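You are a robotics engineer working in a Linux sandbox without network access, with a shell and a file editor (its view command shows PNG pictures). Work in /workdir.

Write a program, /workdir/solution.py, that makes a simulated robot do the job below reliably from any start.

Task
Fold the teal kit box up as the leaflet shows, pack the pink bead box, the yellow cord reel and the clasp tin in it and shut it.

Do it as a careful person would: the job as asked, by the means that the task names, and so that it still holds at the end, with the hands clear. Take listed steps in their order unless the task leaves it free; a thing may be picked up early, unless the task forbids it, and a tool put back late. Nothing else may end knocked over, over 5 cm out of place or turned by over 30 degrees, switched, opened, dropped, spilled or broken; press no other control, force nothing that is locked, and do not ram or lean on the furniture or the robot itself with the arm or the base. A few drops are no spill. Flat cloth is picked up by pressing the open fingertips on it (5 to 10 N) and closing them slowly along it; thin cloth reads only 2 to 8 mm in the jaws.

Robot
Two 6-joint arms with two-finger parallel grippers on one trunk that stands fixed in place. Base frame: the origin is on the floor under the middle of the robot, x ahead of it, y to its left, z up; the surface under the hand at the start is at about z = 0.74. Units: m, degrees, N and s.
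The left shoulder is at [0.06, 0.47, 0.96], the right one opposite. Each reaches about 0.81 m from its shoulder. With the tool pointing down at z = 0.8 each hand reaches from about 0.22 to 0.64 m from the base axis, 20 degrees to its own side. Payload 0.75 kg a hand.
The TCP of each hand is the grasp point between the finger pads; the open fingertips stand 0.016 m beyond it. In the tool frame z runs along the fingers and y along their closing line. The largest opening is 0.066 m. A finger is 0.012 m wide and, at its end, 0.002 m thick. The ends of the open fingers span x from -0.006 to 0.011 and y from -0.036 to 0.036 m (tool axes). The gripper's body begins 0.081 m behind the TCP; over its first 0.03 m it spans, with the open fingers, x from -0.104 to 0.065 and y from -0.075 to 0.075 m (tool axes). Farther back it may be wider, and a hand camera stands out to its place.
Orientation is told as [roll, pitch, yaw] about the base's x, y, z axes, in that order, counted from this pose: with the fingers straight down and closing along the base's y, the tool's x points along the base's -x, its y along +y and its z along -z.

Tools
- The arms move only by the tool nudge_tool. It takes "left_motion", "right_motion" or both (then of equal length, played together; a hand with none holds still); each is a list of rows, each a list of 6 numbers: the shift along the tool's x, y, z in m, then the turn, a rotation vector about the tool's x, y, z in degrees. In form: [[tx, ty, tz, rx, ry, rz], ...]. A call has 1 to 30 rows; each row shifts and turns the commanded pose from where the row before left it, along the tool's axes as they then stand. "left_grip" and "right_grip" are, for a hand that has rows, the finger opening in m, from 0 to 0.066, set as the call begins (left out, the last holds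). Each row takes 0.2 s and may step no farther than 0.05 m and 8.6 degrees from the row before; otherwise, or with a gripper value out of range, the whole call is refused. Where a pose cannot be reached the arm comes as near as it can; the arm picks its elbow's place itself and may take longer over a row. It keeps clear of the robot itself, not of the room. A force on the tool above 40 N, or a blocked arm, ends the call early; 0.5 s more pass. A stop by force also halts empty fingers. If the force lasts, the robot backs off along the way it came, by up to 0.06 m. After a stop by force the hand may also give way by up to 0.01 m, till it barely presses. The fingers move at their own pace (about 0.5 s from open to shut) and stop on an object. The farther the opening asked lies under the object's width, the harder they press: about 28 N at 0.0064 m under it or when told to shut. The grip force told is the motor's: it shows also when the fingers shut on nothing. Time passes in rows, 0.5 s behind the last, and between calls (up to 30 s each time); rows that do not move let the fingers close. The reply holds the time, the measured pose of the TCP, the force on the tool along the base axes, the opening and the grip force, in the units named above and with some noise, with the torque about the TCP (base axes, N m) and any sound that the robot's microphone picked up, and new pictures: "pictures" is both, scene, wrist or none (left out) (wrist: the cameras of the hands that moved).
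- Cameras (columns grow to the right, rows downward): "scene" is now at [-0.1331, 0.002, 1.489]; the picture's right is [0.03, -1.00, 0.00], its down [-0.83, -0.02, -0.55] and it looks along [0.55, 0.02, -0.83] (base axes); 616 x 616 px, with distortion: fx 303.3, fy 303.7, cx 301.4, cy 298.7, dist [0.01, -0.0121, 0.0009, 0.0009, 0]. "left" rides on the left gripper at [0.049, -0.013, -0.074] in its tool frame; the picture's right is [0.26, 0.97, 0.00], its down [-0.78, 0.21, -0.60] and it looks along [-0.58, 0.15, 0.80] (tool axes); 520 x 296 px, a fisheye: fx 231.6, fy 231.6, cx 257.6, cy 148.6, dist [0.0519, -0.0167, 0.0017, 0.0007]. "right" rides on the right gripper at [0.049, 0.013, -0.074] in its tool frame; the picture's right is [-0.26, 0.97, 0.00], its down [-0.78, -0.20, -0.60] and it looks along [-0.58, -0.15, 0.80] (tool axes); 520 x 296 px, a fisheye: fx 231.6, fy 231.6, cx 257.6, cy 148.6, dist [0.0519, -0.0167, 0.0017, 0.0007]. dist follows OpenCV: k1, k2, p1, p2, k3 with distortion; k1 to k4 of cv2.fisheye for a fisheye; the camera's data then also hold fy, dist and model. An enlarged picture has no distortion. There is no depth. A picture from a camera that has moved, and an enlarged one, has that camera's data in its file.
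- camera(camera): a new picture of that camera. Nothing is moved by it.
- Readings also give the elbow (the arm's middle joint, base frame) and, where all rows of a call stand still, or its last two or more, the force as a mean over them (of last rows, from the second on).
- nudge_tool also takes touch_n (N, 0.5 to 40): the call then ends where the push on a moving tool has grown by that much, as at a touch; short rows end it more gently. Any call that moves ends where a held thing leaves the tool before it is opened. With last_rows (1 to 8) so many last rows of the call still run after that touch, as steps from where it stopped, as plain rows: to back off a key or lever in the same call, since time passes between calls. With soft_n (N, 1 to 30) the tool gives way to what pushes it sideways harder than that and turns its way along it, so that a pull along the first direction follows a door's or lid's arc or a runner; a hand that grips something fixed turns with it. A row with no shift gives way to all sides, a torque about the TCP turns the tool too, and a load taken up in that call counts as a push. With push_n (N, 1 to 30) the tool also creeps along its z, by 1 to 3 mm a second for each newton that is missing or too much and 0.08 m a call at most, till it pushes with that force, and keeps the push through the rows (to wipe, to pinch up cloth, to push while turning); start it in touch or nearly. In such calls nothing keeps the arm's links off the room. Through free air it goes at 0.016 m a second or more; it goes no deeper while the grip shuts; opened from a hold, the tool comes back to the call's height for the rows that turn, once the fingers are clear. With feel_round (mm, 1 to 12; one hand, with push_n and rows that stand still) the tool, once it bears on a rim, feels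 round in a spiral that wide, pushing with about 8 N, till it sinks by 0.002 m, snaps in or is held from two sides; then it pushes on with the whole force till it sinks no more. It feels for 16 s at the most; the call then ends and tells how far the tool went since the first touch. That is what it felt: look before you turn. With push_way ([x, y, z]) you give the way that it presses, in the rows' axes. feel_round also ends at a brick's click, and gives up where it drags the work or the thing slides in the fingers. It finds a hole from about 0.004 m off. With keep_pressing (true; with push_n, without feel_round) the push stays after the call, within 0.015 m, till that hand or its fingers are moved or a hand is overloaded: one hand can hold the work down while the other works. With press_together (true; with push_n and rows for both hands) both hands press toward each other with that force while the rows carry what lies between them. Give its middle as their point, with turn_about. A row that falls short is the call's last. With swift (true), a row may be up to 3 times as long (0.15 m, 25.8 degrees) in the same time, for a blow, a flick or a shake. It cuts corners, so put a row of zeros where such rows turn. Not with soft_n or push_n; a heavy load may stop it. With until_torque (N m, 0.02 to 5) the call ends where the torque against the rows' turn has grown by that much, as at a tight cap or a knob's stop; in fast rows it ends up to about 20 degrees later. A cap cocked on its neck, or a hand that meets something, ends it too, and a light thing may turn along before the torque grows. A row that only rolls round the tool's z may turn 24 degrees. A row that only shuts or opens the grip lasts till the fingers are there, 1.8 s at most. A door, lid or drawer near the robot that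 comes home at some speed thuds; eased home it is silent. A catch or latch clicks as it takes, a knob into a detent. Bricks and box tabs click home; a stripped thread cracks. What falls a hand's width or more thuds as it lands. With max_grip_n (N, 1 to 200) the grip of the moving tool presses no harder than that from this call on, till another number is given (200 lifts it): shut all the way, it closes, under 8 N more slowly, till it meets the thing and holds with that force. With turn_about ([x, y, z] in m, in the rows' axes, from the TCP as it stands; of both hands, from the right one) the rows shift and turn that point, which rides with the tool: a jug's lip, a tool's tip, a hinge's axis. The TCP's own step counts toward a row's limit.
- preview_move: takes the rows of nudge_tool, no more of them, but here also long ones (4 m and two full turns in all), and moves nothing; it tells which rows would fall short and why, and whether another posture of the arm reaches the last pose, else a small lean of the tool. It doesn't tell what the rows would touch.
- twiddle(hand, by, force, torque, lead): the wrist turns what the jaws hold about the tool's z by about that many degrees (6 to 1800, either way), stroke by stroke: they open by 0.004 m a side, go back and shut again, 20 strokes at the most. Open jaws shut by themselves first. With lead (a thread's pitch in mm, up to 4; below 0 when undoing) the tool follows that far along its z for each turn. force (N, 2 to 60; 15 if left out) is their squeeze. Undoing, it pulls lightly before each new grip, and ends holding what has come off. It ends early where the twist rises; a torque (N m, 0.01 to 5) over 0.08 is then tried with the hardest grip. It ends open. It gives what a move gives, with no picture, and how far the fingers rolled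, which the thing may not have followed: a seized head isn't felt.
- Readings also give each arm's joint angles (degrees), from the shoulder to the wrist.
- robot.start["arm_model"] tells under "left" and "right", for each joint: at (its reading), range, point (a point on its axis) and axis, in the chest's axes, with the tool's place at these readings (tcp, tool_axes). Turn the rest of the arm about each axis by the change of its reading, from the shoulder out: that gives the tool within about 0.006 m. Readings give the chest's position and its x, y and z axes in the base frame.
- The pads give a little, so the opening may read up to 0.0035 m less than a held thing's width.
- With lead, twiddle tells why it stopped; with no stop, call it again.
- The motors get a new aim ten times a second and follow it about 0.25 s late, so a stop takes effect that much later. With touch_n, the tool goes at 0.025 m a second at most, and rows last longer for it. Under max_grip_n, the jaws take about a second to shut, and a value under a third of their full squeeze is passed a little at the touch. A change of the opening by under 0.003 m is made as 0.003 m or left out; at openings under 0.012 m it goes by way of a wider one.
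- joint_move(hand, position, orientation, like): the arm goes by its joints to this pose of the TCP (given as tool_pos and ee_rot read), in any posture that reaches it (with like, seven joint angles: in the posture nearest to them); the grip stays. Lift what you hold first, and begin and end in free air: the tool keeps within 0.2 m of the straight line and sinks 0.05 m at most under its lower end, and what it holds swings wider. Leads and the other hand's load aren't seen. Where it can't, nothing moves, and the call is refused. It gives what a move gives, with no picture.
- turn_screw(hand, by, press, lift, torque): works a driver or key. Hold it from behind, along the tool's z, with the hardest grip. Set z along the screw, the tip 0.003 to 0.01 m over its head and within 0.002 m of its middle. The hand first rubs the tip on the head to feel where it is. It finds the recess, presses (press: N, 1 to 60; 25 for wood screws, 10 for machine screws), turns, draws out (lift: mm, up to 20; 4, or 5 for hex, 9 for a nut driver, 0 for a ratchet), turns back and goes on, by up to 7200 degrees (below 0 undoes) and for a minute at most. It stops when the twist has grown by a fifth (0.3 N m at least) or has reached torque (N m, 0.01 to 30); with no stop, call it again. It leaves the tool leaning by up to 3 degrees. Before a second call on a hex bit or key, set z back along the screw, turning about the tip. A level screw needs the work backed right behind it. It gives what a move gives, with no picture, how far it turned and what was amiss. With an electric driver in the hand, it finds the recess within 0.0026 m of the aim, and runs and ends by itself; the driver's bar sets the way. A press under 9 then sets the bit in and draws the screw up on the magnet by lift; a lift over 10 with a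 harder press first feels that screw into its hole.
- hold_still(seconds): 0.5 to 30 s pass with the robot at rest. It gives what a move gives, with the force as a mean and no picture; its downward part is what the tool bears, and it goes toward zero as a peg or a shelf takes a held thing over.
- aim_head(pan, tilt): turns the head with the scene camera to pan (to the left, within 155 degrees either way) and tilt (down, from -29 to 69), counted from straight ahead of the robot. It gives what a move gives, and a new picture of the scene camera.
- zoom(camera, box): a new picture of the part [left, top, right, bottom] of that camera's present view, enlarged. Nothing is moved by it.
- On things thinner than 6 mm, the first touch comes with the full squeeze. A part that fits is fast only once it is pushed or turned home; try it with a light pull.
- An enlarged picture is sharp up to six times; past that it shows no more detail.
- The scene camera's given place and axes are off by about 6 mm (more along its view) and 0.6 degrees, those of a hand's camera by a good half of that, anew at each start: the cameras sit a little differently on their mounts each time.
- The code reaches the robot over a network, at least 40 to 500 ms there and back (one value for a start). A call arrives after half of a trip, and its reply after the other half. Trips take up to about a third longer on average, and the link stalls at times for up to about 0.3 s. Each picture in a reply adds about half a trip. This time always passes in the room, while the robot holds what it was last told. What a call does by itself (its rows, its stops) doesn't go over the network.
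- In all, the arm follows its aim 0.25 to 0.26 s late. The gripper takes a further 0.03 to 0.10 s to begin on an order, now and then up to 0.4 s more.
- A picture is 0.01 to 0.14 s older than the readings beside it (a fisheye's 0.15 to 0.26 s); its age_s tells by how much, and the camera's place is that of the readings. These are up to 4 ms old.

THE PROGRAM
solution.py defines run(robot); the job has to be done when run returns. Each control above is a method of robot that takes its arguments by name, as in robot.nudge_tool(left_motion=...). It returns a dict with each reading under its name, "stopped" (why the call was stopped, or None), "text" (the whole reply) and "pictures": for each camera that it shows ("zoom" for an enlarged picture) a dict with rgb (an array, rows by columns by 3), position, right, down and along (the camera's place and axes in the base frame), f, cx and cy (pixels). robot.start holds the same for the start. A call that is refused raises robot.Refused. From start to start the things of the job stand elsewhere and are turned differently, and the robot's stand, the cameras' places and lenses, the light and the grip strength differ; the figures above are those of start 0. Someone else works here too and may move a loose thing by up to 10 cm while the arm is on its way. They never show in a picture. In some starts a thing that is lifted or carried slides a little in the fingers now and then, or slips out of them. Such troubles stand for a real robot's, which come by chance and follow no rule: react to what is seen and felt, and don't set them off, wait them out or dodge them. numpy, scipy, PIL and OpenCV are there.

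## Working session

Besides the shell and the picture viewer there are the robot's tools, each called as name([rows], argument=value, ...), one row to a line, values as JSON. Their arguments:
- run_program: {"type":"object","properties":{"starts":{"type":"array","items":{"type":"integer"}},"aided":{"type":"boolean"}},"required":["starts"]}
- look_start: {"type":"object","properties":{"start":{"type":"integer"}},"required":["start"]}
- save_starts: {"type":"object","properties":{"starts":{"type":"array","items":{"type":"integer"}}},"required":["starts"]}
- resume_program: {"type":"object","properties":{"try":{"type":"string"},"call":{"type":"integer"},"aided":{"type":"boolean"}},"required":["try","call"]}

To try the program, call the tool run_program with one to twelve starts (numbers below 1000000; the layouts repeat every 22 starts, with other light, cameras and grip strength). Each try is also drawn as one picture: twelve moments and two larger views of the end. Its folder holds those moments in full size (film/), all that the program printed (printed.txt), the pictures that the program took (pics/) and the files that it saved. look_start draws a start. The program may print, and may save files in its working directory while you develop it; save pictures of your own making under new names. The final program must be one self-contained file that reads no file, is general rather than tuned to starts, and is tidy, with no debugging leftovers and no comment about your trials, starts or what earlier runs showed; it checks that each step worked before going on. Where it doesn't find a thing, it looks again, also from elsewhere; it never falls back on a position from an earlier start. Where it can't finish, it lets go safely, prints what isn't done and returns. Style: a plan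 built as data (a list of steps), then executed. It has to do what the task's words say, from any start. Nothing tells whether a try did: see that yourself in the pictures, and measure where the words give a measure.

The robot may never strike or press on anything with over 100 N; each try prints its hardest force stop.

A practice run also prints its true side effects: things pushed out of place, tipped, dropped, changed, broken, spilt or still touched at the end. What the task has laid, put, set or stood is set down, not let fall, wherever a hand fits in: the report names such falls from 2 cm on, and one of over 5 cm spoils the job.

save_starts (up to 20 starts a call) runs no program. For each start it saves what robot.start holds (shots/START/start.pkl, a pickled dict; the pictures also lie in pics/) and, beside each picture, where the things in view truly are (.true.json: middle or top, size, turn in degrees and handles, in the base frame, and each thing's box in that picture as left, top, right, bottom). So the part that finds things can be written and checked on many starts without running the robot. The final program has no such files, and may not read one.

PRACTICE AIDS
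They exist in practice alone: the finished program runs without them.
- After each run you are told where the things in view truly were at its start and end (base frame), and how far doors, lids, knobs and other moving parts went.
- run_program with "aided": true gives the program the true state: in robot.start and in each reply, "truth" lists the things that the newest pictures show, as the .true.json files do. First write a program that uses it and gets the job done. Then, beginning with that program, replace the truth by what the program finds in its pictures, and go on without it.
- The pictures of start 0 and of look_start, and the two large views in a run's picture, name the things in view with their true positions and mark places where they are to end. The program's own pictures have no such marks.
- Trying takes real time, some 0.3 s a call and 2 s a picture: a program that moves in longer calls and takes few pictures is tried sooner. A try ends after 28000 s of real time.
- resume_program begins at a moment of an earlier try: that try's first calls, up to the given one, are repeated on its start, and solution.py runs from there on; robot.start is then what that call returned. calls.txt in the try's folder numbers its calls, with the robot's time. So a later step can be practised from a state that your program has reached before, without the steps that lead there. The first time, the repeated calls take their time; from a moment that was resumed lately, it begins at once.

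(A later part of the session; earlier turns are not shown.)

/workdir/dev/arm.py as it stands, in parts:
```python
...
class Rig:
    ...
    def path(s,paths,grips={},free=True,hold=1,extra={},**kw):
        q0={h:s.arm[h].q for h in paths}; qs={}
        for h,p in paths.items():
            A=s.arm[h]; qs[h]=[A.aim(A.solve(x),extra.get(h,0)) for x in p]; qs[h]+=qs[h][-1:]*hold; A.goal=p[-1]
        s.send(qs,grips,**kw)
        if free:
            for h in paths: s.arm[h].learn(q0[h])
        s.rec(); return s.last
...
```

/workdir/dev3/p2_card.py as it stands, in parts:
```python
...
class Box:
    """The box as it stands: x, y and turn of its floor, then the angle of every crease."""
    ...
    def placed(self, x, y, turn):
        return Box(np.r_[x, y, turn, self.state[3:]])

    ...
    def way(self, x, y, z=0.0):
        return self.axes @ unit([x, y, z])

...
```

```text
truly, at the start (base frame, m): teal kit box middle [0.446, -0.091, 0.741], turned -174.0 degrees; pink bead box middle [0.437, 0.188, 0.75], turned 10.0 degrees; teal kit box inside top [0.447, -0.093, 0.743], turned -174.0 degrees; yellow cord reel middle [0.56, 0.31, 0.75], turned -118.0 degrees; clasp tin middle [0.508, -0.548, 0.749], turned 82.0 degrees; teal kit box lid middle [0.469, -0.311, 0.741], turned to 0.0 degrees (shut 90.0, open 0.0); teal kit box right lid wing middle [0.367, -0.325, 0.741], turned to 0.0 degrees (shut 90.0, open 0.0); teal kit box back wall middle [0.458, -0.204, 0.741], turned to -0.0 degrees (shut 90.0, open 0.0); teal kit box right front ear middle [0.323, 0.01, 0.741], turned to -0.0 degrees (shut 90.0, open 0.0); teal kit box right back ear middle [0.345, -0.214, 0.741], turned to 0.0 degrees (shut 90.0, open 0.0); teal kit box lid flap middle [0.479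, -0.414, 0.741], turned to 0.0 degrees (shut 90.0, open 0.0); teal kit box left lid wing middle [0.571, -0.304, 0.741], turned to 0.0 degrees (shut 90.0, open 0.0); teal kit box inner wall middle [0.429, 0.081, 0.741], turned to -0.0 degrees (shut 90.0, open 0.0); teal kit box wall top middle [0.432, 0.052, 0.741], turned to -0.0 degrees (shut 90.0, open 0.0); teal kit box left back ear middle [0.57, -0.192, 0.741], turned to 0.0 degrees (shut 90.0, open 0.0); teal kit box front wall middle [0.435, 0.022, 0.741], turned to -0.0 degrees (shut 90.0, open 0.0)
truly, at the end (base frame, m): teal kit box middle [0.403, 0.059, 0.741], turned 179.0 degrees; teal kit box inside top [0.403, 0.057, 0.743], turned 179.0 degrees; yellow cord reel middle [0.447, 0.069, 0.753], turned -108.0 degrees; teal kit box wall top middle [0.403, 0.142, 0.795], turned to 89.4 degrees (shut 90.0, open 0.0); teal kit box right front ear middle [0.346, 0.143, 0.768], turned to 89.6 degrees (shut 90.0, open 0.0); teal kit box front wall middle [0.404, 0.146, 0.768], turned to 89.5 degrees (shut 90.0, open 0.0); wooden rod middle [0.525, 0.78, 0.825], turned -90.0 degrees; teal kit box inner wall middle [0.403, 0.139, 0.768], turned to 89.8 degrees (shut 90.0, open 0.0); teal kit box lid flap middle [0.403, 0.134, 0.766], turned to 85.4 degrees (shut 90.0, open 0.0); wooden rod middle [0.525, 0.825, 0.825], turned -90.0 degrees
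truly, parts that move: teal kit box lid turns from 90 (shut) to 0 (open) degrees: 0 at the start, -1.5 to 94.4 on the way, 94.4 at the end; teal kit box right lid wing turns from 90 (shut) to 0 (open) degrees: 0 at the start, 0 to 157.3 on the way, 88.1 at the end; teal kit box back wall turns from 90 (shut) to 0 (open) degrees: -0 at the start, -0.5 to 90.5 on the way, 87.8 at the end; teal kit box right front ear turns from 90 (shut) to 0 (open) degrees: -0 at the start, -15.5 to 164.3 on the way, 89.6 at the end; teal kit box right back ear turns from 90 (shut) to 0 (open) degrees: 0 at the start, -15.7 to 165.1 on the way, 89.6 at the end; teal kit box lid flap turns from 90 (shut) to 0 (open) degrees: 0 at the start, 0 to 134.2 on the way, 85.4 at the end; teal kit box left lid wing turns from 90 (shut) to 0 (open) degrees: 0 at the start, 0 to 159.8 on the way, 89.6 at the end; teal kit box inner wall turns from 90 (shut) to 0 (open) degrees: -0 at the start, -0 to 112.3 on the way, 89.8 at the end

start 50: the program ran to its end; ended at 1452 s after 974 calls; force stops 0; side effects: none; picture: runs/098_start50/film.png
truly, at the start (base frame, m): teal kit box middle [0.462, 0.085, 0.741], turned -170.0 degrees; pink bead box middle [0.641, 0.409, 0.75], turned 170.0 degrees; teal kit box inside top [0.462, 0.084, 0.743], turned -170.0 degrees; yellow cord reel middle [0.652, 0.222, 0.75], turned 30.0 degrees; clasp tin middle [0.5, -0.32, 0.749], turned 111.0 degrees; teal kit box right back ear middle [0.37, -0.045, 0.741], turned to 0.0 degrees (shut 90.0, open 0.0); teal kit box right side middle [0.35, 0.065, 0.741], turned to -0.0 degrees (shut 90.0, open 0.0); teal kit box right lid wing middle [0.401, -0.154, 0.741], turned to 0.0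 degrees (shut 90.0, open 0.0); teal kit box right front ear middle [0.331, 0.176, 0.741], turned to -0.0 degrees (shut 90.0, open 0.0); teal kit box inner wall middle [0.431, 0.255, 0.741], turned to -0.0 degrees (shut 90.0, open 0.0); teal kit box wall top middle [0.436, 0.226, 0.741], turned to -0.0 degrees (shut 90.0, open 0.0); teal kit box front wall middle [0.442, 0.197, 0.741], turned to -0.0 degrees (shut 90.0, open 0.0); teal kit box back wall middle [0.482, -0.026, 0.741], turned to -0.0 degrees (shut 90.0, open 0.0); teal kit box lid middle [0.501, -0.132, 0.741], turned to 0.0 degrees (shut 90.0, open 0.0); teal kit box left front ear middle [0.553, 0.216, 0.741], turned to -0.0 degrees (shut 90.0, open 0.0); teal kit box lid flap middle [0.519, -0.234, 0.741], turned to 0.0 degrees (shut 90.0, open 0.0)
truly, at the end (base frame, m): teal kit box middle [0.409, 0.066, 0.741], turned 180.0 degrees; teal kit box inside top [0.408, 0.065, 0.743], turned 180.0 degrees; yellow cord reel middle [0.451, 0.074, 0.753], turned 39.0 degrees; teal kit box wall top middle [0.409, 0.15, 0.794], turned to 91.0 degrees (shut 90.0, open 0.0); teal kit box right front ear middle [0.352, 0.15, 0.768], turned to 89.6 degrees (shut 90.0, open 0.0); teal kit box front wall middle [0.409, 0.153, 0.768], turned to 89.5 degrees (shut 90.0, open 0.0); teal kit box inner wall middle [0.409, 0.146, 0.768], turned to 88.2 degrees (shut 90.0, open 0.0); teal kit box lid flap middle [0.409, 0.142, 0.766], turned to 85.3 degrees (shut 90.0, open 0.0); resin bangle middle [0.58, -0.78, 0.889], turned 0.0 degrees
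truly, parts that move: teal kit box right back ear turns from 90 (shut) to 0 (open) degrees: 0 at the start, -9.7 to 167 on the way, 89.5 at the end; teal kit box right side turns from 90 (shut) to 0 (open) degrees: -0 at the start, -0 to 141.6 on the way, 89.9 at the end; teal kit box right lid wing turns from 90 (shut) to 0 (open) degrees: 0 at the start, 0 to 161.6 on the way, 90.3 at the end; teal kit box right front ear turns from 90 (shut) to 0 (open) degrees: -0 at the start, -9.6 to 165.2 on the way, 89.6 at the end; teal kit box inner wall turns from 90 (shut) to 0 (open) degrees: -0 at the start, -0 to 112.4 on the way, 88.2 at the end; teal kit box wall top turns from 90 (shut) to 0 (open) degrees: -0 at the start, -0.6 to 97.2 on the way, 91 at the end; teal kit box front wall turns from 90 (shut) to 0 (open) degrees: -0 at the start, -0.2 to 91.2 on the way, 89.5 at the end; teal kit box back wall turns from 90 (shut) to 0 (open) degrees: -0 at the start, -0.5 to 90.5 on the way, 87.8 at the end

start 52: the program ran to its end; ended at 1568 s after 917 calls; force stops 0; side effects: none; picture: runs/098_start52/film.png
truly, at the start (base frame, m): teal kit box middle [0.446, 0.062, 0.741], turned 180.0 degrees; pink bead box middle [0.488, 0.357, 0.75], turned -105.0 degrees; teal kit box inside top [0.446, 0.06, 0.743], turned 180.0 degrees; yellow cord reel middle [0.666, 0.228, 0.75], turned 134.0 degrees; clasp tin middle [0.611, -0.292, 0.749], turned 34.0 degrees; teal kit box right front ear middle [0.333, 0.174, 0.741], turned to -0.0 degrees (shut 90.0, open 0.0); teal kit box right side middle [0.333, 0.062, 0.741], turned to -0.0 degrees (shut 90.0, open 0.0); teal kit box right back ear middle [0.333, -0.051, 0.741], turned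 to 0.0 degrees (shut 90.0, open 0.0); teal kit box front wall middle [0.446, 0.175, 0.741], turned to -0.0 degrees (shut 90.0, open 0.0); teal kit box wall top middle [0.446, 0.205, 0.741], turned to -0.0 degrees (shut 90.0, open 0.0); teal kit box inner wall middle [0.446, 0.234, 0.741], turned to -0.0 degrees (shut 90.0, open 0.0); teal kit box right lid wing middle [0.344, -0.163, 0.741], turned to 0.0 degrees (shut 90.0, open 0.0); teal kit box back wall middle [0.446, -0.052, 0.741], turned to -0.0 degrees (shut 90.0, open 0.0); teal kit box lid middle [0.446, -0.16, 0.741], turned to 0.0 degrees (shut 90.0, open 0.0); teal kit box left front ear middle [0.559, 0.174, 0.741], turned to -0.0 degrees (shut 90.0, open 0.0); teal kit box left side middle [0.56, 0.062, 0.741], turned to -0.0 degrees (shut 90.0, open 0.0)
truly, at the end (base frame, m): teal kit box middle [0.405, 0.058, 0.741], turned -179.0 degrees; teal kit box inside top [0.405, 0.057, 0.743], turned -179.0 degrees; yellow cord reel middle [0.447, 0.072, 0.753], turned 146.0 degrees; teal kit box wall top middle [0.403, 0.142, 0.794], turned to 92.8 degrees (shut 90.0, open 0.0); teal kit box right front ear middle [0.346, 0.14, 0.768], turned to 89.6 degrees (shut 90.0, open 0.0); teal kit box front wall middle [0.403, 0.145, 0.768], turned to 89.5 degrees (shut 90.0, open 0.0); teal kit box inner wall middle [0.403, 0.138, 0.768], turned to 86.4 degrees (shut 90.0, open 0.0); resin bangle middle [0.58, -0.78, 0.889], turned 0.0 degrees; teal kit box lid flap middle [0.403, 0.133, 0.766], turned to 85.4 degrees (shut 90.0, open 0.0)
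truly, parts that move: teal kit box right front ear turns from 90 (shut) to 0 (open) degrees: -0 at the start, -7.9 to 164.2 on the way, 89.6 at the end; teal kit box right side turns from 90 (shut) to 0 (open) degrees: -0 at the start, -0 to 138.5 on the way, 90 at the end; teal kit box right back ear turns from 90 (shut) to 0 (open) degrees: 0 at the start, -7.9 to 164.3 on the way, 89.5 at the end; teal kit box front wall turns from 90 (shut) to 0 (open) degrees: -0 at the start, -0.2 to 90.7 on the way, 89.5 at the end; teal kit box wall top turns from 90 (shut) to 0 (open) degrees: -0 at the start, -0.5 to 98.1 on the way, 92.8 at the end; teal kit box inner wall turns from 90 (shut) to 0 (open) degrees: -0 at the start, -0 to 110 on the way, 86.4 at the end; teal kit box right lid wing turns from 90 (shut) to 0 (open) degrees: 0 at the start, 0 to 159.7 on the way, 88.1 at the end; teal kit box back wall turns from 90 (shut) to 0 (open) degrees: -0 at the start, -0.6 to 90.5 on the way, 87.7 at the end

start 54: the program ran to its end; ended at 1357 s after 924 calls; force stops 0; side effects: none; picture: runs/098_start54/film.png
truly, at the start (base frame, m): teal kit box middle [0.41, 0.066, 0.741], turned -175.0 degrees; pink bead box middle [0.426, 0.381, 0.75], turned 130.0 degrees; teal kit box inside top [0.41, 0.065, 0.743], turned -175.0 degrees; yellow cord reel middle [0.558, 0.289, 0.75], turned 93.0 degrees; clasp tin middle [0.536, -0.46, 0.749], turned -173.0 degrees; teal kit box right back ear middle [0.308, -0.056, 0.741], turned to 0.0 degrees (shut 90.0, open 0.0); teal kit box right lid wing middle [0.328, -0.167, 0.741], turned to 0.0 degrees (shut 90.0, open 0.0); teal kit box inner wall middle [0.394, 0.238, 0.741], turned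 to -0.0 degrees (shut 90.0, open 0.0); teal kit box right side middle [0.297, 0.056, 0.741], turned to -0.0 degrees (shut 90.0, open 0.0); teal kit box back wall middle [0.42, -0.046, 0.741], turned to -0.0 degrees (shut 90.0, open 0.0); teal kit box wall top middle [0.397, 0.209, 0.741], turned to -0.0 degrees (shut 90.0, open 0.0); teal kit box lid middle [0.43, -0.154, 0.741], turned to 0.0 degrees (shut 90.0, open 0.0); teal kit box front wall middle [0.399, 0.179, 0.741], turned to -0.0 degrees (shut 90.0, open 0.0); teal kit box left front ear middle [0.512, 0.189, 0.741], turned to -0.0 degrees (shut 90.0, open 0.0); teal kit box right front ear middle [0.287, 0.168, 0.741], turned to -0.0 degrees (shut 90.0, open 0.0); teal kit box lid flap middle [0.44, -0.257, 0.741], turned to 0.0 degrees (shut 90.0, open 0.0)
truly, at the end (base frame, m): teal kit box middle [0.394, 0.062, 0.741], turned -178.0 degrees; teal kit box inside top [0.394, 0.06, 0.743], turned -178.0 degrees; yellow cord reel middle [0.439, 0.075, 0.753], turned 104.0 degrees; resin bangle middle [0.53, -0.78, 0.889], turned 0.0 degrees; teal kit box wall top middle [0.391, 0.146, 0.794], turned to 92.3 degrees (shut 90.0, open 0.0); teal kit box right front ear middle [0.334, 0.144, 0.768], turned to 89.6 degrees (shut 90.0, open 0.0); teal kit box front wall middle [0.391, 0.149, 0.768], turned to 89.5 degrees (shut 90.0, open 0.0); teal kit box inner wall middle [0.391, 0.142, 0.768], turned to 87.0 degrees (shut 90.0, open 0.0); teal kit box lid flap middle [0.392, 0.137, 0.766], turned to 85.2 degrees (shut 90.0, open 0.0)
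truly, parts that move: teal kit box right back ear turns from 90 (shut) to 0 (open) degrees: 0 at the start, -12.2 to 167.2 on the way, 89.5 at the end; teal kit box right lid wing turns from 90 (shut) to 0 (open) degrees: 0 at the start, 0 to 161.9 on the way, 88.1 at the end; teal kit box inner wall turns from 90 (shut) to 0 (open) degrees: -0 at the start, -0 to 110.8 on the way, 87 at the end; teal kit box right side turns from 90 (shut) to 0 (open) degrees: -0 at the start, -0 to 141 on the way, 90.3 at the end; teal kit box back wall turns from 90 (shut) to 0 (open) degrees: -0 at the start, -0.6 to 90.5 on the way, 87.7 at the end; teal kit box wall top turns from 90 (shut) to 0 (open) degrees: -0 at the start, -0.2 to 98.2 on the way, 92.3 at the end; teal kit box lid turns from 90 (shut) to 0 (open) degrees: 0 at the start, -1.4 to 94.6 on the way, 94.6 at the end; teal kit box front wall turns from 90 (shut) to 0 (open) degrees: -0 at the start, -0.2 to 91 on the way, 89.5 at the end

start 55: the program ran to its end; ended at 1375 s after 971 calls; force stops 0; side effects: none; picture: runs/098_start55/film.png
truly, at the start (base frame, m): teal kit box middle [0.42, 0.0, 0.741], turned -169.0 degrees; pink bead box middle [0.443, 0.27, 0.75], turned -97.0 degrees; teal kit box inside top [0.42, -0.001, 0.743], turned -169.0 degrees; yellow cord reel middle [0.578, 0.316, 0.75], turned 95.0 degrees; clasp tin middle [0.495, -0.449, 0.749], turned -79.0 degrees; teal kit box right back ear middle [0.33, -0.131, 0.741], turned to 0.0 degrees (shut 90.0, open 0.0); teal kit box right lid wing middle [0.361, -0.24, 0.741], turned to 0.0 degrees (shut 90.0, open 0.0); teal kit box back wall middle [0.441, -0.111, 0.741], turned to -0.0 degrees (shut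 90.0, open 0.0); teal kit box right side middle [0.308, -0.021, 0.741], turned to -0.0 degrees (shut 90.0, open 0.0); teal kit box lid middle [0.461, -0.217, 0.741], turned to 0.0 degrees (shut 90.0, open 0.0); teal kit box right front ear middle [0.287, 0.09, 0.741], turned to -0.0 degrees (shut 90.0, open 0.0); teal kit box wall top middle [0.393, 0.141, 0.741], turned to -0.0 degrees (shut 90.0, open 0.0); teal kit box inner wall middle [0.387, 0.17, 0.741], turned to -0.0 degrees (shut 90.0, open 0.0); teal kit box front wall middle [0.398, 0.112, 0.741], turned to -0.0 degrees (shut 90.0, open 0.0); teal kit box left back ear middle [0.552, -0.089, 0.741], turned to 0.0 degrees (shut 90.0, open 0.0); teal kit box lid flap middle [0.48, -0.319, 0.741], turned to 0.0 degrees (shut 90.0, open 0.0)
truly, at the end (base frame, m): teal kit box middle [0.39, 0.062, 0.741], turned -179.0 degrees; teal kit box inside top [0.39, 0.06, 0.743], turned -179.0 degrees; yellow cord reel middle [0.434, 0.074, 0.753], turned 105.0 degrees; teal kit box wall top middle [0.389, 0.145, 0.794], turned to 93.2 degrees (shut 90.0, open 0.0); teal kit box right front ear middle [0.332, 0.144, 0.768], turned to 89.6 degrees (shut 90.0, open 0.0); teal kit box front wall middle [0.389, 0.149, 0.768], turned to 89.5 degrees (shut 90.0, open 0.0); teal kit box inner wall middle [0.389, 0.142, 0.768], turned to 86.0 degrees (shut 90.0, open 0.0); teal kit box lid flap middle [0.389, 0.137, 0.766], turned to 85.2 degrees (shut 90.0, open 0.0); wooden rod middle [0.475, 0.83, 0.825], turned -90.0 degrees; resin bangle middle [0.53, -0.83, 0.889], turned 0.0 degrees
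truly, parts that move: teal kit box right back ear turns from 90 (shut) to 0 (open) degrees: 0 at the start, -11.1 to 166.6 on the way, 89.5 at the end; teal kit box right lid wing turns from 90 (shut) to 0 (open) degrees: 0 at the start, 0 to 158.8 on the way, 88.9 at the end; teal kit box back wall turns from 90 (shut) to 0 (open) degrees: -0 at the start, -0.4 to 90.5 on the way, 87.7 at the end; teal kit box right side turns from 90 (shut) to 0 (open) degrees: -0 at the start, -0 to 141.8 on the way, 90.1 at the end; teal kit box lid turns from 90 (shut) to 0 (open) degrees: 0 at the start, -1.5 to 94.6 on the way, 94.6 at the end; teal kit box right front ear turns from 90 (shut) to 0 (open) degrees: -0 at the start, -11.1 to 166.7 on the way, 89.6 at the end; teal kit box wall top turns from 90 (shut) to 0 (open) degrees: -0 at the start, -2.9 to 98.2 on the way, 93.2 at the end; teal kit box inner wall turns from 90 (shut) to 0 (open) degrees: -0 at the start, -0 to 113.7 on the way, 86 at the end

start 59: the program ran to its end; ended at 1470 s after 957 calls; force stops 0; side effects: none; picture: runs/098_start59/film.png
truly, at the start (base frame, m): teal kit box middle [0.404, 0.073, 0.741], turned 163.0 degrees; pink bead box middle [0.309, 0.324, 0.75], turned 124.0 degrees; teal kit box inside top [0.403, 0.071, 0.743], turned 163.0 degrees; yellow cord reel middle [0.504, 0.325, 0.75], turned -174.0 degrees; clasp tin middle [0.445, -0.31, 0.749], turned -90.0 degrees; teal kit box right front ear middle [0.329, 0.214, 0.741], turned to -0.0 degrees (shut 90.0, open 0.0); teal kit box lid middle [0.338, -0.138, 0.741], turned to 0.0 degrees (shut 90.0, open 0.0); teal kit box back wall middle [0.37, -0.035, 0.741], turned to -0.0 degrees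 (shut 90.0, open 0.0); teal kit box inner wall middle [0.455, 0.238, 0.741], turned to -0.0 degrees (shut 90.0, open 0.0); teal kit box wall top middle [0.446, 0.21, 0.741], turned to -0.0 degrees (shut 90.0, open 0.0); teal kit box front wall middle [0.437, 0.181, 0.741], turned to -0.0 degrees (shut 90.0, open 0.0); teal kit box right lid wing middle [0.239, -0.111, 0.741], turned to 0.0 degrees (shut 90.0, open 0.0); teal kit box right back ear middle [0.262, -0.001, 0.741], turned to 0.0 degrees (shut 90.0, open 0.0); teal kit box left lid wing middle [0.435, -0.172, 0.741], turned to 0.0 degrees (shut 90.0, open 0.0); teal kit box left back ear middle [0.478, -0.068, 0.741], turned to 0.0 degrees (shut 90.0, open 0.0); teal kit box lid flap middle [0.308, -0.237, 0.741], turned to 0.0 degrees (shut 90.0, open 0.0)
truly, at the end (base frame, m): teal kit box middle [0.399, 0.062, 0.741], turned 179.0 degrees; yellow cord reel middle [0.442, 0.073, 0.753], turned -165.0 degrees; resin bangle middle [0.48, -0.78, 0.889], turned 0.0 degrees; teal kit box wall top middle [0.4, 0.146, 0.794], turned to 91.9 degrees (shut 90.0, open 0.0); teal kit box right front ear middle [0.343, 0.146, 0.768], turned to 89.6 degrees (shut 90.0, open 0.0); teal kit box front wall middle [0.4, 0.149, 0.768], turned to 89.5 degrees (shut 90.0, open 0.0); teal kit box inner wall middle [0.4, 0.142, 0.768], turned to 87.4 degrees (shut 90.0, open 0.0); teal kit box lid flap middle [0.4, 0.137, 0.767], turned to 86.0 degrees (shut 90.0, open 0.0)
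truly, parts that move: teal kit box right front ear turns from 90 (shut) to 0 (open) degrees: -0 at the start, -6.6 to 167 on the way, 89.6 at the end; teal kit box lid turns from 90 (shut) to 0 (open) degrees: 0 at the start, -1.4 to 93.9 on the way, 93.9 at the end; teal kit box back wall turns from 90 (shut) to 0 (open) degrees: -0 at the start, -0.6 to 90.5 on the way, 88.2 at the end; teal kit box inner wall turns from 90 (shut) to 0 (open) degrees: -0 at the start, -0 to 102.7 on the way, 87.4 at the end; teal kit box wall top turns from 90 (shut) to 0 (open) degrees: -0 at the start, -0.1 to 98.1 on the way, 91.9 at the end; teal kit box front wall turns from 90 (shut) to 0 (open) degrees: -0 at the start, -0.2 to 90.7 on the way, 89.5 at the end; teal kit box right lid wing turns from 90 (shut) to 0 (open) degrees: 0 at the start, 0 to 160.5 on the way, 89.8 at the end; teal kit box right back ear turns from 90 (shut) to 0 (open) degrees: 0 at the start, -6.7 to 168 on the way, 89.5 at the end

start 60: the program ran to its end; ended at 1462 s after 983 calls; force stops 0; side effects: none; picture: runs/098_start60/film.png
truly, at the start (base frame, m): teal kit box middle [0.452, 0.176, 0.741], turned 165.0 degrees; pink bead box middle [0.551, 0.524, 0.75], turned -66.0 degrees; teal kit box inside top [0.452, 0.174, 0.743], turned 165.0 degrees; yellow cord reel middle [0.632, 0.421, 0.75], turned -39.0 degrees; clasp tin middle [0.382, -0.336, 0.749], turned 10.0 degrees; teal kit box right front ear middle [0.372, 0.313, 0.741], turned to -0.0 degrees (shut 90.0, open 0.0); teal kit box right lid wing middle [0.295, -0.015, 0.741], turned to 0.0 degrees (shut 90.0, open 0.0); teal kit box inner wall middle [0.496, 0.342, 0.741], turned to -0.0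 degrees (shut 90.0, open 0.0); teal kit box wall top middle [0.489, 0.314, 0.741], turned to -0.0 degrees (shut 90.0, open 0.0); teal kit box right back ear middle [0.314, 0.096, 0.741], turned to 0.0 degrees (shut 90.0, open 0.0); teal kit box lid middle [0.395, -0.038, 0.741], turned to 0.0 degrees (shut 90.0, open 0.0); teal kit box front wall middle [0.481, 0.285, 0.741], turned to -0.0 degrees (shut 90.0, open 0.0); teal kit box back wall middle [0.423, 0.066, 0.741], turned to -0.0 degrees (shut 90.0, open 0.0); teal kit box lid flap middle [0.368, -0.138, 0.741], turned to 0.0 degrees (shut 90.0, open 0.0); teal kit box right side middle [0.343, 0.205, 0.741], turned to -0.0 degrees (shut 90.0, open 0.0); teal kit box left lid wing middle [0.493, -0.068, 0.741], turned to 0.0 degrees (shut 90.0, open 0.0)
truly, at the end (base frame, m): teal kit box middle [0.405, 0.064, 0.741], turned -180.0 degrees; teal kit box inside top [0.405, 0.062, 0.743], turned -180.0 degrees; yellow cord reel middle [0.45, 0.074, 0.753], turned -66.0 degrees; resin bangle middle [0.58, -0.68, 0.889], turned 0.0 degrees; teal kit box wall top middle [0.405, 0.148, 0.795], turned to 88.7 degrees (shut 90.0, open 0.0); teal kit box right front ear middle [0.348, 0.147, 0.768], turned to 89.6 degrees (shut 90.0, open 0.0); teal kit box front wall middle [0.405, 0.151, 0.768], turned to 89.5 degrees (shut 90.0, open 0.0); teal kit box inner wall middle [0.405, 0.144, 0.769], turned to 90.5 degrees (shut 90.0, open 0.0); teal kit box lid flap middle [0.405, 0.139, 0.767], turned to 85.6 degrees (shut 90.0, open 0.0); resin bangle middle [0.58, -0.82, 0.889], turned 0.0 degrees
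truly, parts that move: teal kit box right front ear turns from 90 (shut) to 0 (open) degrees: -0 at the start, -9.7 to 164.6 on the way, 89.6 at the end; teal kit box right lid wing turns from 90 (shut) to 0 (open) degrees: 0 at the start, 0 to 159.3 on the way, 88.2 at the end; teal kit box inner wall turns from 90 (shut) to 0 (open) degrees: -0 at the start, -0 to 114.2 on the way, 90.5 at the end; teal kit box wall top turns from 90 (shut) to 0 (open) degrees: -0 at the start, -0 to 97.9 on the way, 88.7 at the end; teal kit box right back ear turns from 90 (shut) to 0 (open) degrees: 0 at the start, -9.8 to 166.1 on the way, 89.5 at the end; teal kit box lid turns from 90 (shut) to 0 (open) degrees: 0 at the start, -1.6 to 94.3 on the way, 94.2 at the end; teal kit box front wall turns from 90 (shut) to 0 (open) degrees: -0 at the start, -0.3 to 90.9 on the way, 89.5 at the end; teal kit box back wall turns from 90 (shut) to 0 (open) degrees: -0 at the start, -0.6 to 90.5 on the way, 87.7 at the end

start 62: the program ran to its end; ended at 1551 s after 1088 calls; force stops 0; side effects: none; picture: runs/098_start62/film.png
truly, at the start (base frame, m): teal kit box middle [0.399, 0.09, 0.741], turned -163.0 degrees; pink bead box middle [0.335, 0.373, 0.75], turned 21.0 degrees; teal kit box inside top [0.4, 0.088, 0.743], turned -163.0 degrees; yellow cord reel middle [0.504, 0.323, 0.75], turned 177.0 degrees; clasp tin middle [0.455, -0.309, 0.749], turned -66.0 degrees; teal kit box inner wall middle [0.35, 0.255, 0.741], turned to -0.0 degrees (shut 90.0, open 0.0); teal kit box wall top middle [0.359, 0.227, 0.741], turned to -0.0 degrees (shut 90.0, open 0.0); teal kit box left front ear middle [0.476, 0.23, 0.741], turned to -0.0 degrees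 (shut 90.0, open 0.0); teal kit box front wall middle [0.367, 0.198, 0.741], turned to -0.0 degrees (shut 90.0, open 0.0); teal kit box right front ear middle [0.259, 0.165, 0.741], turned to -0.0 degrees (shut 90.0, open 0.0); teal kit box right back ear middle [0.323, -0.05, 0.741], turned to 0.0 degrees (shut 90.0, open 0.0); teal kit box left side middle [0.508, 0.122, 0.741], turned to 0.0 degrees (shut 90.0, open 0.0); teal kit box right side middle [0.291, 0.057, 0.741], turned to 0.0 degrees (shut 90.0, open 0.0); teal kit box right lid wing middle [0.365, -0.155, 0.741], turned to 0.0 degrees (shut 90.0, open 0.0); teal kit box back wall middle [0.432, -0.019, 0.741], turned to -0.0 degrees (shut 90.0, open 0.0); teal kit box lid middle [0.463, -0.122, 0.741], turned to 0.0 degrees (shut 90.0, open 0.0)
truly, at the end (base frame, m): teal kit box middle [0.398, 0.066, 0.741], turned -180.0 degrees; teal kit box inside top [0.398, 0.064, 0.743], turned -180.0 degrees; yellow cord reel middle [0.443, 0.076, 0.753], turned -172.0 degrees; resin bangle middle [0.53, -0.78, 0.889], turned 0.0 degrees; teal kit box wall top middle [0.397, 0.15, 0.794], turned to 91.6 degrees (shut 90.0, open 0.0); teal kit box right front ear middle [0.34, 0.149, 0.768], turned to 89.6 degrees (shut 90.0, open 0.0); teal kit box front wall middle [0.397, 0.153, 0.768], turned to 89.5 degrees (shut 90.0, open 0.0); teal kit box inner wall middle [0.397, 0.146, 0.768], turned to 87.6 degrees (shut 90.0, open 0.0); teal kit box lid flap middle [0.397, 0.141, 0.766], turned to 85.3 degrees (shut 90.0, open 0.0)
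truly, parts that move: teal kit box inner wall turns from 90 (shut) to 0 (open) degrees: -0 at the start, -0 to 109.5 on the way, 87.6 at the end; teal kit box wall top turns from 90 (shut) to 0 (open) degrees: -0 at the start, -5 to 98.1 on the way, 91.6 at the end; teal kit box left front ear turns from 90 (shut) to 0 (open) degrees: -0 at the start, -35.1 to 163 on the way, 89.6 at the end; teal kit box front wall turns from 90 (shut) to 0 (open) degrees: -0 at the start, -2.6 to 90.8 on the way, 89.5 at the end; teal kit box right front ear turns from 90 (shut) to 0 (open) degrees: -0 at the start, -6.5 to 164.4 on the way, 89.6 at the end; teal kit box right back ear turns from 90 (shut) to 0 (open) degrees: 0 at the start, -6.5 to 166.2 on the way, 89.5 at the end; teal kit box left side turns from 90 (shut) to 0 (open) degrees: 0 at the start, 0 to 151.1 on the way, 89.6 at the end; teal kit box right side turns from 90 (shut) to 0 (open) degrees: 0 at the start, 0 to 138.2 on the way, 89.6 at the end

start 65: the program ran to its end; ended at 1344 s after 978 calls; force stops 1, the hardest at 40 N; side effects: none; picture: runs/098_start65/film.png
truly, at the start (base frame, m): teal kit box middle [0.459, 0.131, 0.741], turned 169.0 degrees; pink bead box middle [0.506, 0.445, 0.75], turned 88.0 degrees; teal kit box inside top [0.459, 0.13, 0.743], turned 169.0 degrees; yellow cord reel middle [0.371, 0.412, 0.75], turned -104.0 degrees; clasp tin middle [0.588, -0.313, 0.749], turned 153.0 degrees; teal kit box right back ear middle [0.327, 0.042, 0.741], turned to 0.0 degrees (shut 90.0, open 0.0); teal kit box right lid wing middle [0.316, -0.07, 0.741], turned to 0.0 degrees (shut 90.0, open 0.0); teal kit box back wall middle [0.438, 0.02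, 0.741], turned to -0.0 degrees (shut 90.0, open 0.0); teal kit box lid middle [0.418, -0.086, 0.741], turned to 0.0 degrees (shut 90.0, open 0.0); teal kit box right side middle [0.348, 0.152, 0.741], turned to 0.0 degrees (shut 90.0, open 0.0); teal kit box lid flap middle [0.398, -0.188, 0.741], turned to 0.0 degrees (shut 90.0, open 0.0); teal kit box left lid wing middle [0.518, -0.109, 0.741], turned to 0.0 degrees (shut 90.0, open 0.0); teal kit box left back ear middle [0.549, 0.0, 0.741], turned to 0.0 degrees (shut 90.0, open 0.0); teal kit box right front ear middle [0.369, 0.263, 0.741], turned to -0.0 degrees (shut 90.0, open 0.0); teal kit box left side middle [0.57, 0.11, 0.741], turned to -0.0 degrees (shut 90.0, open 0.0); teal kit box front wall middle [0.48, 0.243, 0.741], turned to -0.0 degrees (shut 90.0, open 0.0)
truly, at the end (base frame, m): teal kit box middle [0.41, 0.059, 0.741], turned 179.0 degrees; teal kit box inside top [0.41, 0.057, 0.743], turned 179.0 degrees; yellow cord reel middle [0.453, 0.069, 0.753], turned -115.0 degrees; resin bangle middle [0.58, -0.73, 0.889], turned 0.0 degrees; teal kit box wall top middle [0.411, 0.143, 0.794], turned to 92.6 degrees (shut 90.0, open 0.0); teal kit box right front ear middle [0.353, 0.143, 0.768], turned to 89.6 degrees (shut 90.0, open 0.0); teal kit box front wall middle [0.411, 0.146, 0.768], turned to 89.5 degrees (shut 90.0, open 0.0); teal kit box inner wall middle [0.411, 0.139, 0.768], turned to 86.6 degrees (shut 90.0, open 0.0); teal kit box lid flap middle [0.411, 0.134, 0.766], turned to 85.2 degrees (shut 90.0, open 0.0)
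truly, parts that move: teal kit box right back ear turns from 90 (shut) to 0 (open) degrees: 0 at the start, -5.7 to 165.9 on the way, 89.5 at the end; teal kit box right lid wing turns from 90 (shut) to 0 (open) degrees: 0 at the start, 0 to 161.2 on the way, 89.8 at the end; teal kit box back wall turns from 90 (shut) to 0 (open) degrees: -0 at the start, -0.4 to 90.5 on the way, 87.8 at the end; teal kit box lid turns from 90 (shut) to 0 (open) degrees: 0 at the start, -1.7 to 94.5 on the way, 94.5 at the end; teal kit box right side turns from 90 (shut) to 0 (open) degrees: 0 at the start, 0 to 137.3 on the way, 89.6 at the end; teal kit box lid flap turns from 90 (shut) to 0 (open) degrees: 0 at the start, 0 to 131.7 on the way, 85.2 at the end; teal kit box left lid wing turns from 90 (shut) to 0 (open) degrees: 0 at the start, 0 to 161.4 on the way, 88.1 at the end; teal kit box left back ear turns from 90 (shut) to 0 (open) degrees: 0 at the start, -33.3 to 163.9 on the way, 90 at the end
```

```bash
cd /workdir && dev/s 098 | sed 's/ !! stopped in row[^!]*!!/ !!/g' | cut -c1-900
```

```text
098_start45 #1287 t=1662 real=1390 z1.6/3.2 |0: e-2,-2 [38 48 57 78 ]  |1: wl wr |2: F 0 4 16 |3: F 0 7 21 34 LEFT 60 |4: F 0 1 0 0 0 0 0 F 0 0 0 1 0 F 0 8 24 !! the near side springs back to 25 degrees!! F 24 35 65 LEFT 76 |5: 85 ffe-18(-10) fbe-18(-10) 89 |6: LEFT 87 87 76 85 |7: F 85 87 76 86 |8: |9: 45 iw15(19) LEFT LEFT clk |10: 0 0 7 27 49 71 87 88 |11: F 1 1 1 12 LEFT 32 65 68 80 83 88 |12: F 1 12 31 67 |13: 10 |14: wl |15: wl |16: wr |17: F F mf0.98 mf0.97 |end:
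098_start48 #1036 t=1423 real=1211 z2.3/2.1 |0: e-0,5 [45 57 63 86]  |1: wr |2: F F -0 iw9(4) iw17(12) |3: 0 9 24 35 62 |4: 0 <#234 left hand out of reach, approached as> !! the arm fell short of a pose!! F F 0 1 1 3 3 LEFT 22 35 64 75 81 |5: 86 ffe-18(-10) fbe-18(-10) 89 |6: 88 86 81 86 |7: F 85 88 82 87 |8: |9: 45 16 LEFT clk |10: 0 12 32 57 70 86 88 |11: F 0 10 29 51 70 88 |12: 1 11 30 67 |13: 10 12 |14: wl |15: wl |16: wr |17: F F mf0.98 mf0.97 |end:
098_start49 #1078 t=1549 real=1272 z2.3/2.9 |0: e2,4 [49 60 63 84]  |1: wl wl |2: F 0 4 5 F 5 19 |3: 0 7 23 F 23 35 LEFT 39 F 39 68 |4: F 0 8 24 37 68 76 82 |5: 85 ffe-18(-8) fbe-18(-10) |6: 85 85 82 86 |7: F 85 88 83 85 |8: |9: 45 wt8(1) iw15(21) LEFT LEFT LEFT clk |10: 0 12 31 57 71 86 90 |11: 1 13 LEFT 33 69 84 87 |12: F 1 10 30 54 74 |13: 10 |14: wl |15: wl |16: wr |17: F F mf0.98 mf0.95 |end:
098_start50 #975 t=1452 real=1203 z2.9/2.0 |0: e-3,-5 [47 60 65 88]  |1: wr |2: F 0 4 4 8 20 |3: 0 7 24 36 66 |4: F 0 10 26 40 68 79 |5: 86 ffe-18(-9) fbe-18(-11) |6: 84 86 LEFT 80 90 |7: F 84 87 80 87 |8: |9: 45 wt8(1) iw15(22) LEFT clk |10: 0 11 33 69 87 F 87 90 |11: 0 12 33 68 87 91 |12: 1 0 10 31 72 |13: 11 |14: wl |15: wl |16: wr |17: F F mf0.85 mf0.95 |end:
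098_start52 #918 t=1568 real=1233 z1.9/2.1 |0: e3,3 [44 57 63 86]  |1: wl |2: F -0 4 4 8 18 |3: 0 9 25 40 67 |4: 0 8 24 37 69 78 |5: 87 ffe-18(-12) fbe-18(-12) |6: 86 87 78 86 |7: F 86 89 79 86 |8: |9: 45 wt8(1) iw13(20) LEFT clk |10: 0 6 29 56 74 90 |11: F 0 12 32 69 88 |12: 0 13 33 69 |13: 11 |14: wl |15: wl |16: wr |17: F F mf1.00 mf0.94 |end:
098_start54 #925 t=1357 real=1114 z2.2/2.9 |0: e4,-3 [40 61 69 92]  |1: wl wl |2: F 0 5 16 |3: 0 1 1 10 26 38 66 |4: F 0 9 24 37 67 79 |5: 86 ffe-18(-9) fbe-18(-10) |6: 86 88 79 86 |7: F 86 86 78 87 |8: |9: 45 wt8(3) iw14(19) clk |10: 0 11 32 56 72 90 |11: F 0 11 LEFT 32 68 88 |12: 1 13 33 69 |13: 10 |14: wl |15: wl |16: wr |17: F F mf0.98 mf0.96 |end:
098_start55 #972 t=1375 real=1151 z2.1/2.2 |0: e0,-3 [43 55 61 95]  |1: wl wl |2: F -0 iw8(4) 16 |3: F 0 10 25 37 65 |4: 0 9 25 36 67 79 |5: 86 ffe-18(-10) fbe-18(-12) |6: 86 87 78 86 |7: F 86 86 79 86 |8: |9: 45 16 clk |10: 0 nbe87(82) 11 nbe87(82) 31 nbe87(82) 57 nbe87(82) 70 nbe87(82) 86 nbe87(82) 87 nbe87(82) |11: F nbe87(82) 0 nbe87(82) 12 LEFT nbe87(82) 33 LEFT LEFT nbe87(82) 62 nbe87(82) 84 nbe87(82) 89 |12: F 1 nbe87(82) 10 nbe87(82) 30 nbe87(82) 56 nbe87(82) 71 nbe87(82) |13: 10 |14: wl |15: wl |16: wr |17: F F mf1.00 mf0.95 |end:
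098_start56 #961 t=1406 real=1136 z2.1/2.7 |0: e4,-5 [41 58 64 91]  |1: wl wl |2: F -0 5 17 |3: F 0 9 26 38 66 |4: 0 9 24 37 67 79 |5: 86 ffe-18(-10) fbe-18(-10) |6: 86 86 79 85 |7: F 86 88 77 87 |8: |9: 45 iw14(18) LEFT LEFT clk |10: 0 11 33 LEFT LEFT 38 60 82 86 90 |11: F 1 12 33 39 71 87 |12: 1 11 31 66 |13: 11 |14: wl LEFT !! <#839 row 5 (left hand): the force on the t> F wl |15: wl |16: wr |17: F F mf0.98 mf0.96 |end:
098_start59 #958 t=1470 real=1188 z2.1/1.8 |0: e-3,0 [46 54 65 88]  |1: wl wl wr |2: F F 0 6 18 |3: 0 8 25 36 69 |4: 0 7 24 36 67 77 |5: F 85 ffe-18(-9) fbe-18(-9) 89 |6: 88 86 78 89 |7: F 85 86 78 87 |8: |9: 45 wt8(1) iw14(20) LEFT LEFT LEFT clk |10: 0 nbe87(83) 4 nbe87(83) 25 nbe87(83) 49 nbe87(83) 68 nbe87(83) 86 nbe87(83) 89 nbe87(83) |11: nbe87(83) 0 nbe87(83) 12 nbe87(83) 33 nbe87(83) 69 nbe87(83) 86 nbe87(83) 90 |12: 1 nbe87(83) 11 nbe87(83) 31 nbe87(83) 67 nbe87(83) |13: 11 |14: wl |15: wl |16: wr |17: F F mf1.00 mf0.95 |end:
098_start60 #984 t=1462 real=1141 z2.6/2.1 |0: e1,-0 [47 55 66 85]  |1: wr !! the clasp tin is not in the fingers!! F wr |2: F F 0 iw8(4) 13 23 |3: 0 7 23 36 F 36 67 |4: 0 9 LEFT 25 37 67 78 |5: 86 ffe-18(-10) fbe-18(-10) |6: 86 86 79 85 |7: F 86 85 79 86 |8: |9: 44 wt8(4) 24 clk |10: 0 12 34 69 85 F 85 90 |11: 0 12 LEFT 33 68 85 88 |12: 1 11 30 68 |13: 10 |14: wl |15: wl |16: wr |17: F F mf0.88 mf0.94 |end:
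098_start62 #1089 t=1551 real=1238 z2.3/2.6 |0: e1,-2 [19 57 66 83]  |1: wl wl wr |2: F F -0 5 5 21 |3: F 0 9 25 39 69 |4: 0 9 25 37 65 72 78 |5: F 86 ffe-18(-8) fbe-18(-10) 89 |6: LEFT 85 87 78 85 |7: F 85 86 78 86 |8: |9: 45 wt8(1) iw13(20) LEFT clk |10: 0 0 fw15(11) 31 57 73 86 89 |11: 0 1 1 12 32 64 85 88 |12: 1 12 31 68 |13: 11 |14: wl |15: wl |16: wr |17: F F mf0.98 mf0.95 |end:
098_start65 #979 t=1343 real=1091 z1.9/2.2 |0: e1,2 [51 62 70 83]  |1: wl wr |2: F -0 4 4 6 18 |3: 0 7 23 F 23 36 68 |4: 0 9 LEFT 25 38 67 LEFT LEFT 76 |5: F 86 ffe-18(-9) fbe-18(-9) 88 ffe-18(-13) fbe-18(-14) |6: LEFT 88 87 76 88 |7: F 86 85 77 86 |8: |9: 45 wt8(1) iw14(20) LEFT clk |10: 0 10 31 56 70 88 |11: F 0 12 31 73 87 <#756 row 1 (right hand): force at 40 N (th> 90 |12: 1 12 32 69 |13: 10 12 |14: wl |15: wl |16: wr |17: F F mf0.98 mf0.94 |end:
```

```bash
cd /workdir && sed -n '/=== 4 /,/=== 5 /p' runs/098_start45/log.txt | cut -c1-135 | head -34; sed -n '/=== 4 /,/=== 5 /p' runs/098_start48/log.txt | cut -c1-175 | head -24;  sed -n '/=== 14 /,/=== 15 /p' runs/098_start56/log.txt | cut -c1-150
```

```text
=== 4 fold the near side up #248 t=311 real=242
   look 89 #249 [383.2 -86.8 175.7] err [-1.8 -2.  -0.3]
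   slide right want [11.9 -3.3] got [13. -4.] left want [-7.6 -2.5] got [-9.1 -1.3] goal [383.2 -86.8]
   find #270 [389.  -89.4 178.4] err [-2.  -2.2 -0.3]
   look 73/36 #274 [388.9 -89.3 178.4] err [-1.9 -1.9 -0.1] ns=1(0)
   stroke r z3.7 2 24 25 18 8 7 7 -2
   look 74/73 #286 [398.1 -89.8 176.4] err [-1.9 -2.  -0.3] ns=1(1)
   stroke r z4.3 6 27 26 16 8 6 5 -2
   look 72/74 #298 [409.6 -85.7 177.7] err [-1.8 -2.1  0. ] ns=0(0)
   stroke r z3.1 2 21 19 12 10 5 -2
   look 74/73 #309 [408.2 -85.3 177.8] err [-2.  -1.9 -0.1] ns=0(0)
   stroke r z5.1 12 31 26 16 8 7 5 -1
   look 72/74 #321 [420.3 -80.4 179.2] err [-1.9 -1.8  0. ] ns=0(0)
   stroke r z2.9 1 20 18 9 10 7 -2
   look 73/75 #332 [420.5 -80.7 179.2] err [-1.9 -1.9 -0.3] ns=1(0)
   stroke r z6.0 12 26 24 19 12 5 5 -2
   look 72/73 #344 [432.1 -75.8 180.6] err [-2.1 -2.  -0. ] ns=0(0)
   slide right want [-38.3 -14.2] got [-39.4 -17.3] left want [-35.4 -14.3] got [-36.4 -13.6] goal [432.1 -75.8]
   find #365 [398.5 -88.5 180.9] err [-1.5 -1.8 -0.4]
   look 74/32 #369 [398.5 -88.6 180.9] err [-1.9 -2.  -0.1] ns=0(0)
   stroke r z3.5 6 23 24 20 11 6 5 -2
   look 71/77 #381 [406.2 -87.3 181.2] err [-2.  -2.1 -0.2] ns=1(0)
   stroke r z4.4 8 27 25 18 10 4 5 -3
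   look 72/74 #393 [418.1 -81.2 182.9] err [-2.1 -1.8 -0.1] ns=0(0)
   stroke r z3.0 2 20 20 12 8 6 -2
   look 73/74 #404 [418.1 -80.3 182.7] err [-1.9 -1.9 -0.1] ns=1(1)
   stroke r z5.2 16 29 24 19 13 6 3 -2
   look 72/74 #417 [429.6 -75.8 183.8] err [-2. -2. -0.] ns=0(0)
   slide right want [-36.6 -14.2] got [-38.5 -18. ] left want [-19.5 -13.7] got [-22.6 -12.5] goal [429.6 -75.8]
   find #438 [400.8 -87.  182.3] err [-2.2 -1.8  0.3]
   look 73/31 #442 [401.  -87.  182.4] err [-1.6 -2.  -0.1] ns=-0(0)
   stroke r z2.8 6 25 25 14 5 7 -1
   look 71/73 #453 [402.5 -85.7 182. ] err [-1.7 -1.9 -0. ] ns=10(8)
   stroke r z3.0 1 18 12 24 14 7 5 -1
=== 4 fold the near side up #225 t=297 real=232
   look 92 #226 [382.6  89.9   2.3] err [-0.2  4.3  0.5] iw=17(12)
   look 75/80 #231 [382.7  89.5   2.2] err [-0.1  3.9  0.4] iw=17(12) ns=1(0)
    > #234 left hand out of reach, approached as far as the arm can: row 1 (row 1: the arm would meet the robot's body; short by 0.005 m and 
   stroke l z2.3 2 20
## trouble (fold the near side up): the arm fell short of a pose
   find #240 [382.3  89.9   2.3] err [-0.7  4.2  0.3] iw=17(12)
   look 94 #241 [382.4  90.    2.3] err [-0.6  4.3  0.3] iw=17(12)
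   slide left want [13.2  0. ] got [13.6  0.3] right want [ 2.8 -0.2] got [ 4.4 -1.6] goal [382.4  90. ]
   find #259 [391.9  88.5   1. ] err [-1.1  4.3  0.4] iw=17(12)
   look 77/39 #263 [392.2  88.2   1. ] err [-0.4  4.   0.5] iw=17(12) ns=0(0)
   stroke l z2.2 5 19 24 21 12 6 5 -2
   look 73/80 #276 [394.3  86.3   1.2] err [-0.3  3.9  0.2] iw=17(12) ns=2(1)
   stroke l z2.3 2 23 22 15 6 6 -1
   look 74/80 #287 [395.   84.8   1.4] err [-0.4  4.2  0.5] iw=17(12) ns=2(1)
   stroke l z2.4 2 17 16 10 9 6 -2
   look 76/80 #299 [393.9  85.4   1.5] err [-0.5  4.   0.6] iw=17(12) ns=4(3)
   stroke l z2.4 1 22 22 15 8 4 -2
   look 76/79 #311 [393.8  85.1   1.6] err [-0.4  3.9  0.3] iw=17(12) ns=4(3)
    > #316 stopped in row 1 (left hand): the held thing left the tool; the commanded pose is now the measured one
   stroke l z2.3 2 24 24 2 2 2 -2
   look 74/73 #323 [399.3  83.4   1.7] err [-0.1  3.8  0.7] iw=17(12) ns=23(22)
   stroke l z2.3 1 14 12 22 14 11 11 -2
   look 76/74 #335 [395.8  88.7   1.6] err [-0.4  4.1  0.5] iw=17(12) ns=36(35)
=== 14 pack the pink bead box #829 t=1171 real=952
   items #830 box [532. 368.] err [10. -6.] z10 -2deg
   look 85 #831 [398.1  58.7   2.1] err [ 6.1 -4.5  0.2] wt=90(82) iw=90(98)
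   way left [146.   0.] [369.6  71.6] 92
   items #834 box [530. 370.] err [ 8. -4.] z10 -2deg
    > #838 stopped in row 5 (left hand): the held thing left the tool; the commanded pose is now the measured one
## trouble (pack the pink bead box): stopped in row 5 (left hand): the held thing left the tool; the commanded pose is now the measured one
    > #839 stopped in row 5 (left hand): the force on the tool changed by as much as was asked; the commanded pose now lies on the row's line
   find #845 [398.   58.7   2.1] err [ 6.  -4.5  0.2] wt=90(82) iw=90(98)
   items #846 box [532. 372.] err [10. -5.] z10 0deg
   look 85 #847 [398.1  58.7   2.1] err [ 6.1 -4.5  0.2] wt=90(82) iw=90(98)
   way left [150.   0.] [369.6  71.6] 92
   items #850 box [530. 372.] err [ 8. -5.] z10 0deg
   items #863 box [376.  72.] err [10. -3.] z13 -3deg
## done: pack the pink bead box
=== 15 pack the yellow cord reel #864 t=1234 real=1003
```

```bash
cd /workdir && cat > tmp/first.py <<'E'
import glob,re,sys,numpy as np
OUT={2:('iw',(0,1)),3:('fs',(1,0)),4:('ns',(-1,0)),10:('fw',(1,0)),11:('nw',(-1,0)),12:('flap',(0,-1))}
import sys; sys.path.insert(0,'/workdir/dev3'); import whole as W
for d in sorted(sum((glob.glob('/workdir/runs/%s*'%p) for p in sys.argv[1:]),[])):
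    step=None; o={}; last=None; st=None
    for l in open(d+'/log.txt'):
        if l.startswith('=== '): step=int(l.split()[1]) if l.split()[1].isdigit() else None; last=st=None
        if step not in OUT: continue
        if l.startswith('   stroke'): st=l.split()
        m=re.match(r'   look \d+/\d+ #\d+ \[([^\]]*)\].* %s=(-?\d+)(?:\((-?\d+)\))?'%OUT[step][0],l)
        if m:
            p=np.array(m[1].split(),float); a=int(m[3] or m[2])
            if st and last and last[1]<6:
                b=W.Box(np.zeros(len(W.NAMES)+2)).placed(*p); s=-(p[:2]-last[0][:2])@b.way(*OUT[step][1])[:2]
                o.setdefault(step,[]).append('%d(%.0f)'%(a,s))
            last=p,a; st=None
    print(d[-7:],' | '.join(' '.join(v) for v in o.values()))
E
python3 tmp/first.py 094 098; grep -n "THICK *[,=]" dev3/p2_card.py | head -3
```

```text
start22 4(1) 6(10) | 7(1) | 9(-0) | 9(1) | 11(4) | 1(8) 1(13) 11(1)
start23 -2(-2) 0(6) 8(1) | 0(5) 8(2) | 7(3) | 0(2) 6(2) | 12(1) | 11(2)
start24 6(4) | 8(-0) | 8(2) | 7(-1) | 12(0) | 12(2)
start25 4(1) 15(-3) | 9(-1) | 9(1) | 9(1) | 1(2) 1(3) 12(-0) | 10(5)
start29 4(3) 14(8) | 8(-3) | 9(0) | 8(-0) | 13(1) | 10(6)
start31 4(2) 15(2) | 8(-0) | 6(4) | 10(-0) | 10(3) | 10(-3)
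start34 
start35 4(3) 6(9) | 9(3) | 9(4) | 11(-1) | 0(1) 1(9) 12(0) | 12(2)
start36 3(3) 4(9) 7(-1) | 8(-1) | 0(2) 8(1) | 4(2) 25(3) | 11(-0) | 10(4)
start39 4(3) 15(7) | 8(1) | 9(0) | 6(1) | 12(1) | 11(2)
start41 0(8) 0(9) 4(2) 4(10) 6(1) | 8(-0) | 0(6) 0(8) 9(-2) | 6(0) | 11(3) | 9(6)
start42 4(1) 4(7) 17(1) | 7(-1) | 9(0) | 9(2) | 11(2) | 1(1) 1(7) 1(4) 1(13) 6(5)
start45 4(7) 16(9) | 7(-0) | 1(9) 0(11) 0(-1) 0(12) 0(0) 0(12) 0(8) 0(12) 1(0) 0(12) 8(2) | 0(1) 7(1) | 1(5) 1(8) 12(1) | 12(2)
start48 4(3) 12(-4) | 9(0) | 0(9) 1(2) 1(1) 3(-1) 3(-0) 22(5) | 12(3) | 10(7) | 11(5)
start49 4(4) 5(9) 19(0) | 7(2) | 8(-0) | 12(1) | 13(-0) | 10(8)
start50 4(3) 4(8) 8(-2) | 7(-2) | 10(4) | 11(3) | 12(1) | 0(1) 10(7)
start52 4(4) 4(8) 8(3) | 9(-1) | 8(-0) | 6(4) | 12(0) | 13(3)
start54 5(4) 16(0) | 1(0) 1(6) 10(2) | 9(2) | 11(2) | 11(8) | 13(1)
start55 4(4) 16(-8) | 10(-0) | 9(1) | 11(3) | 12(7) | 10(7)
start56 5(3) 17(9) | 9(0) | 9(2) | 11(2) | 12(5) | 11(6)
start59 6(6) | 8(1) | 7(6) | 4(3) 25(3) | 12(5) | 11(5)
start60 4(1) 13(7) | 7(2) | 9(-1) | 12(2) | 12(1) | 11(5)
start62 5(7) 5(10) 21(3) | 9(1) | 9(3) | 0(-1) 11(-0) | 1(1) 1(2) 12(1) | 12(3)
start65 4(5) 4(10) 6(-1) | 7(-1) | 9(0) | 10(1) | 12(0) | 12(4)
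1:THICK = 3.0
```

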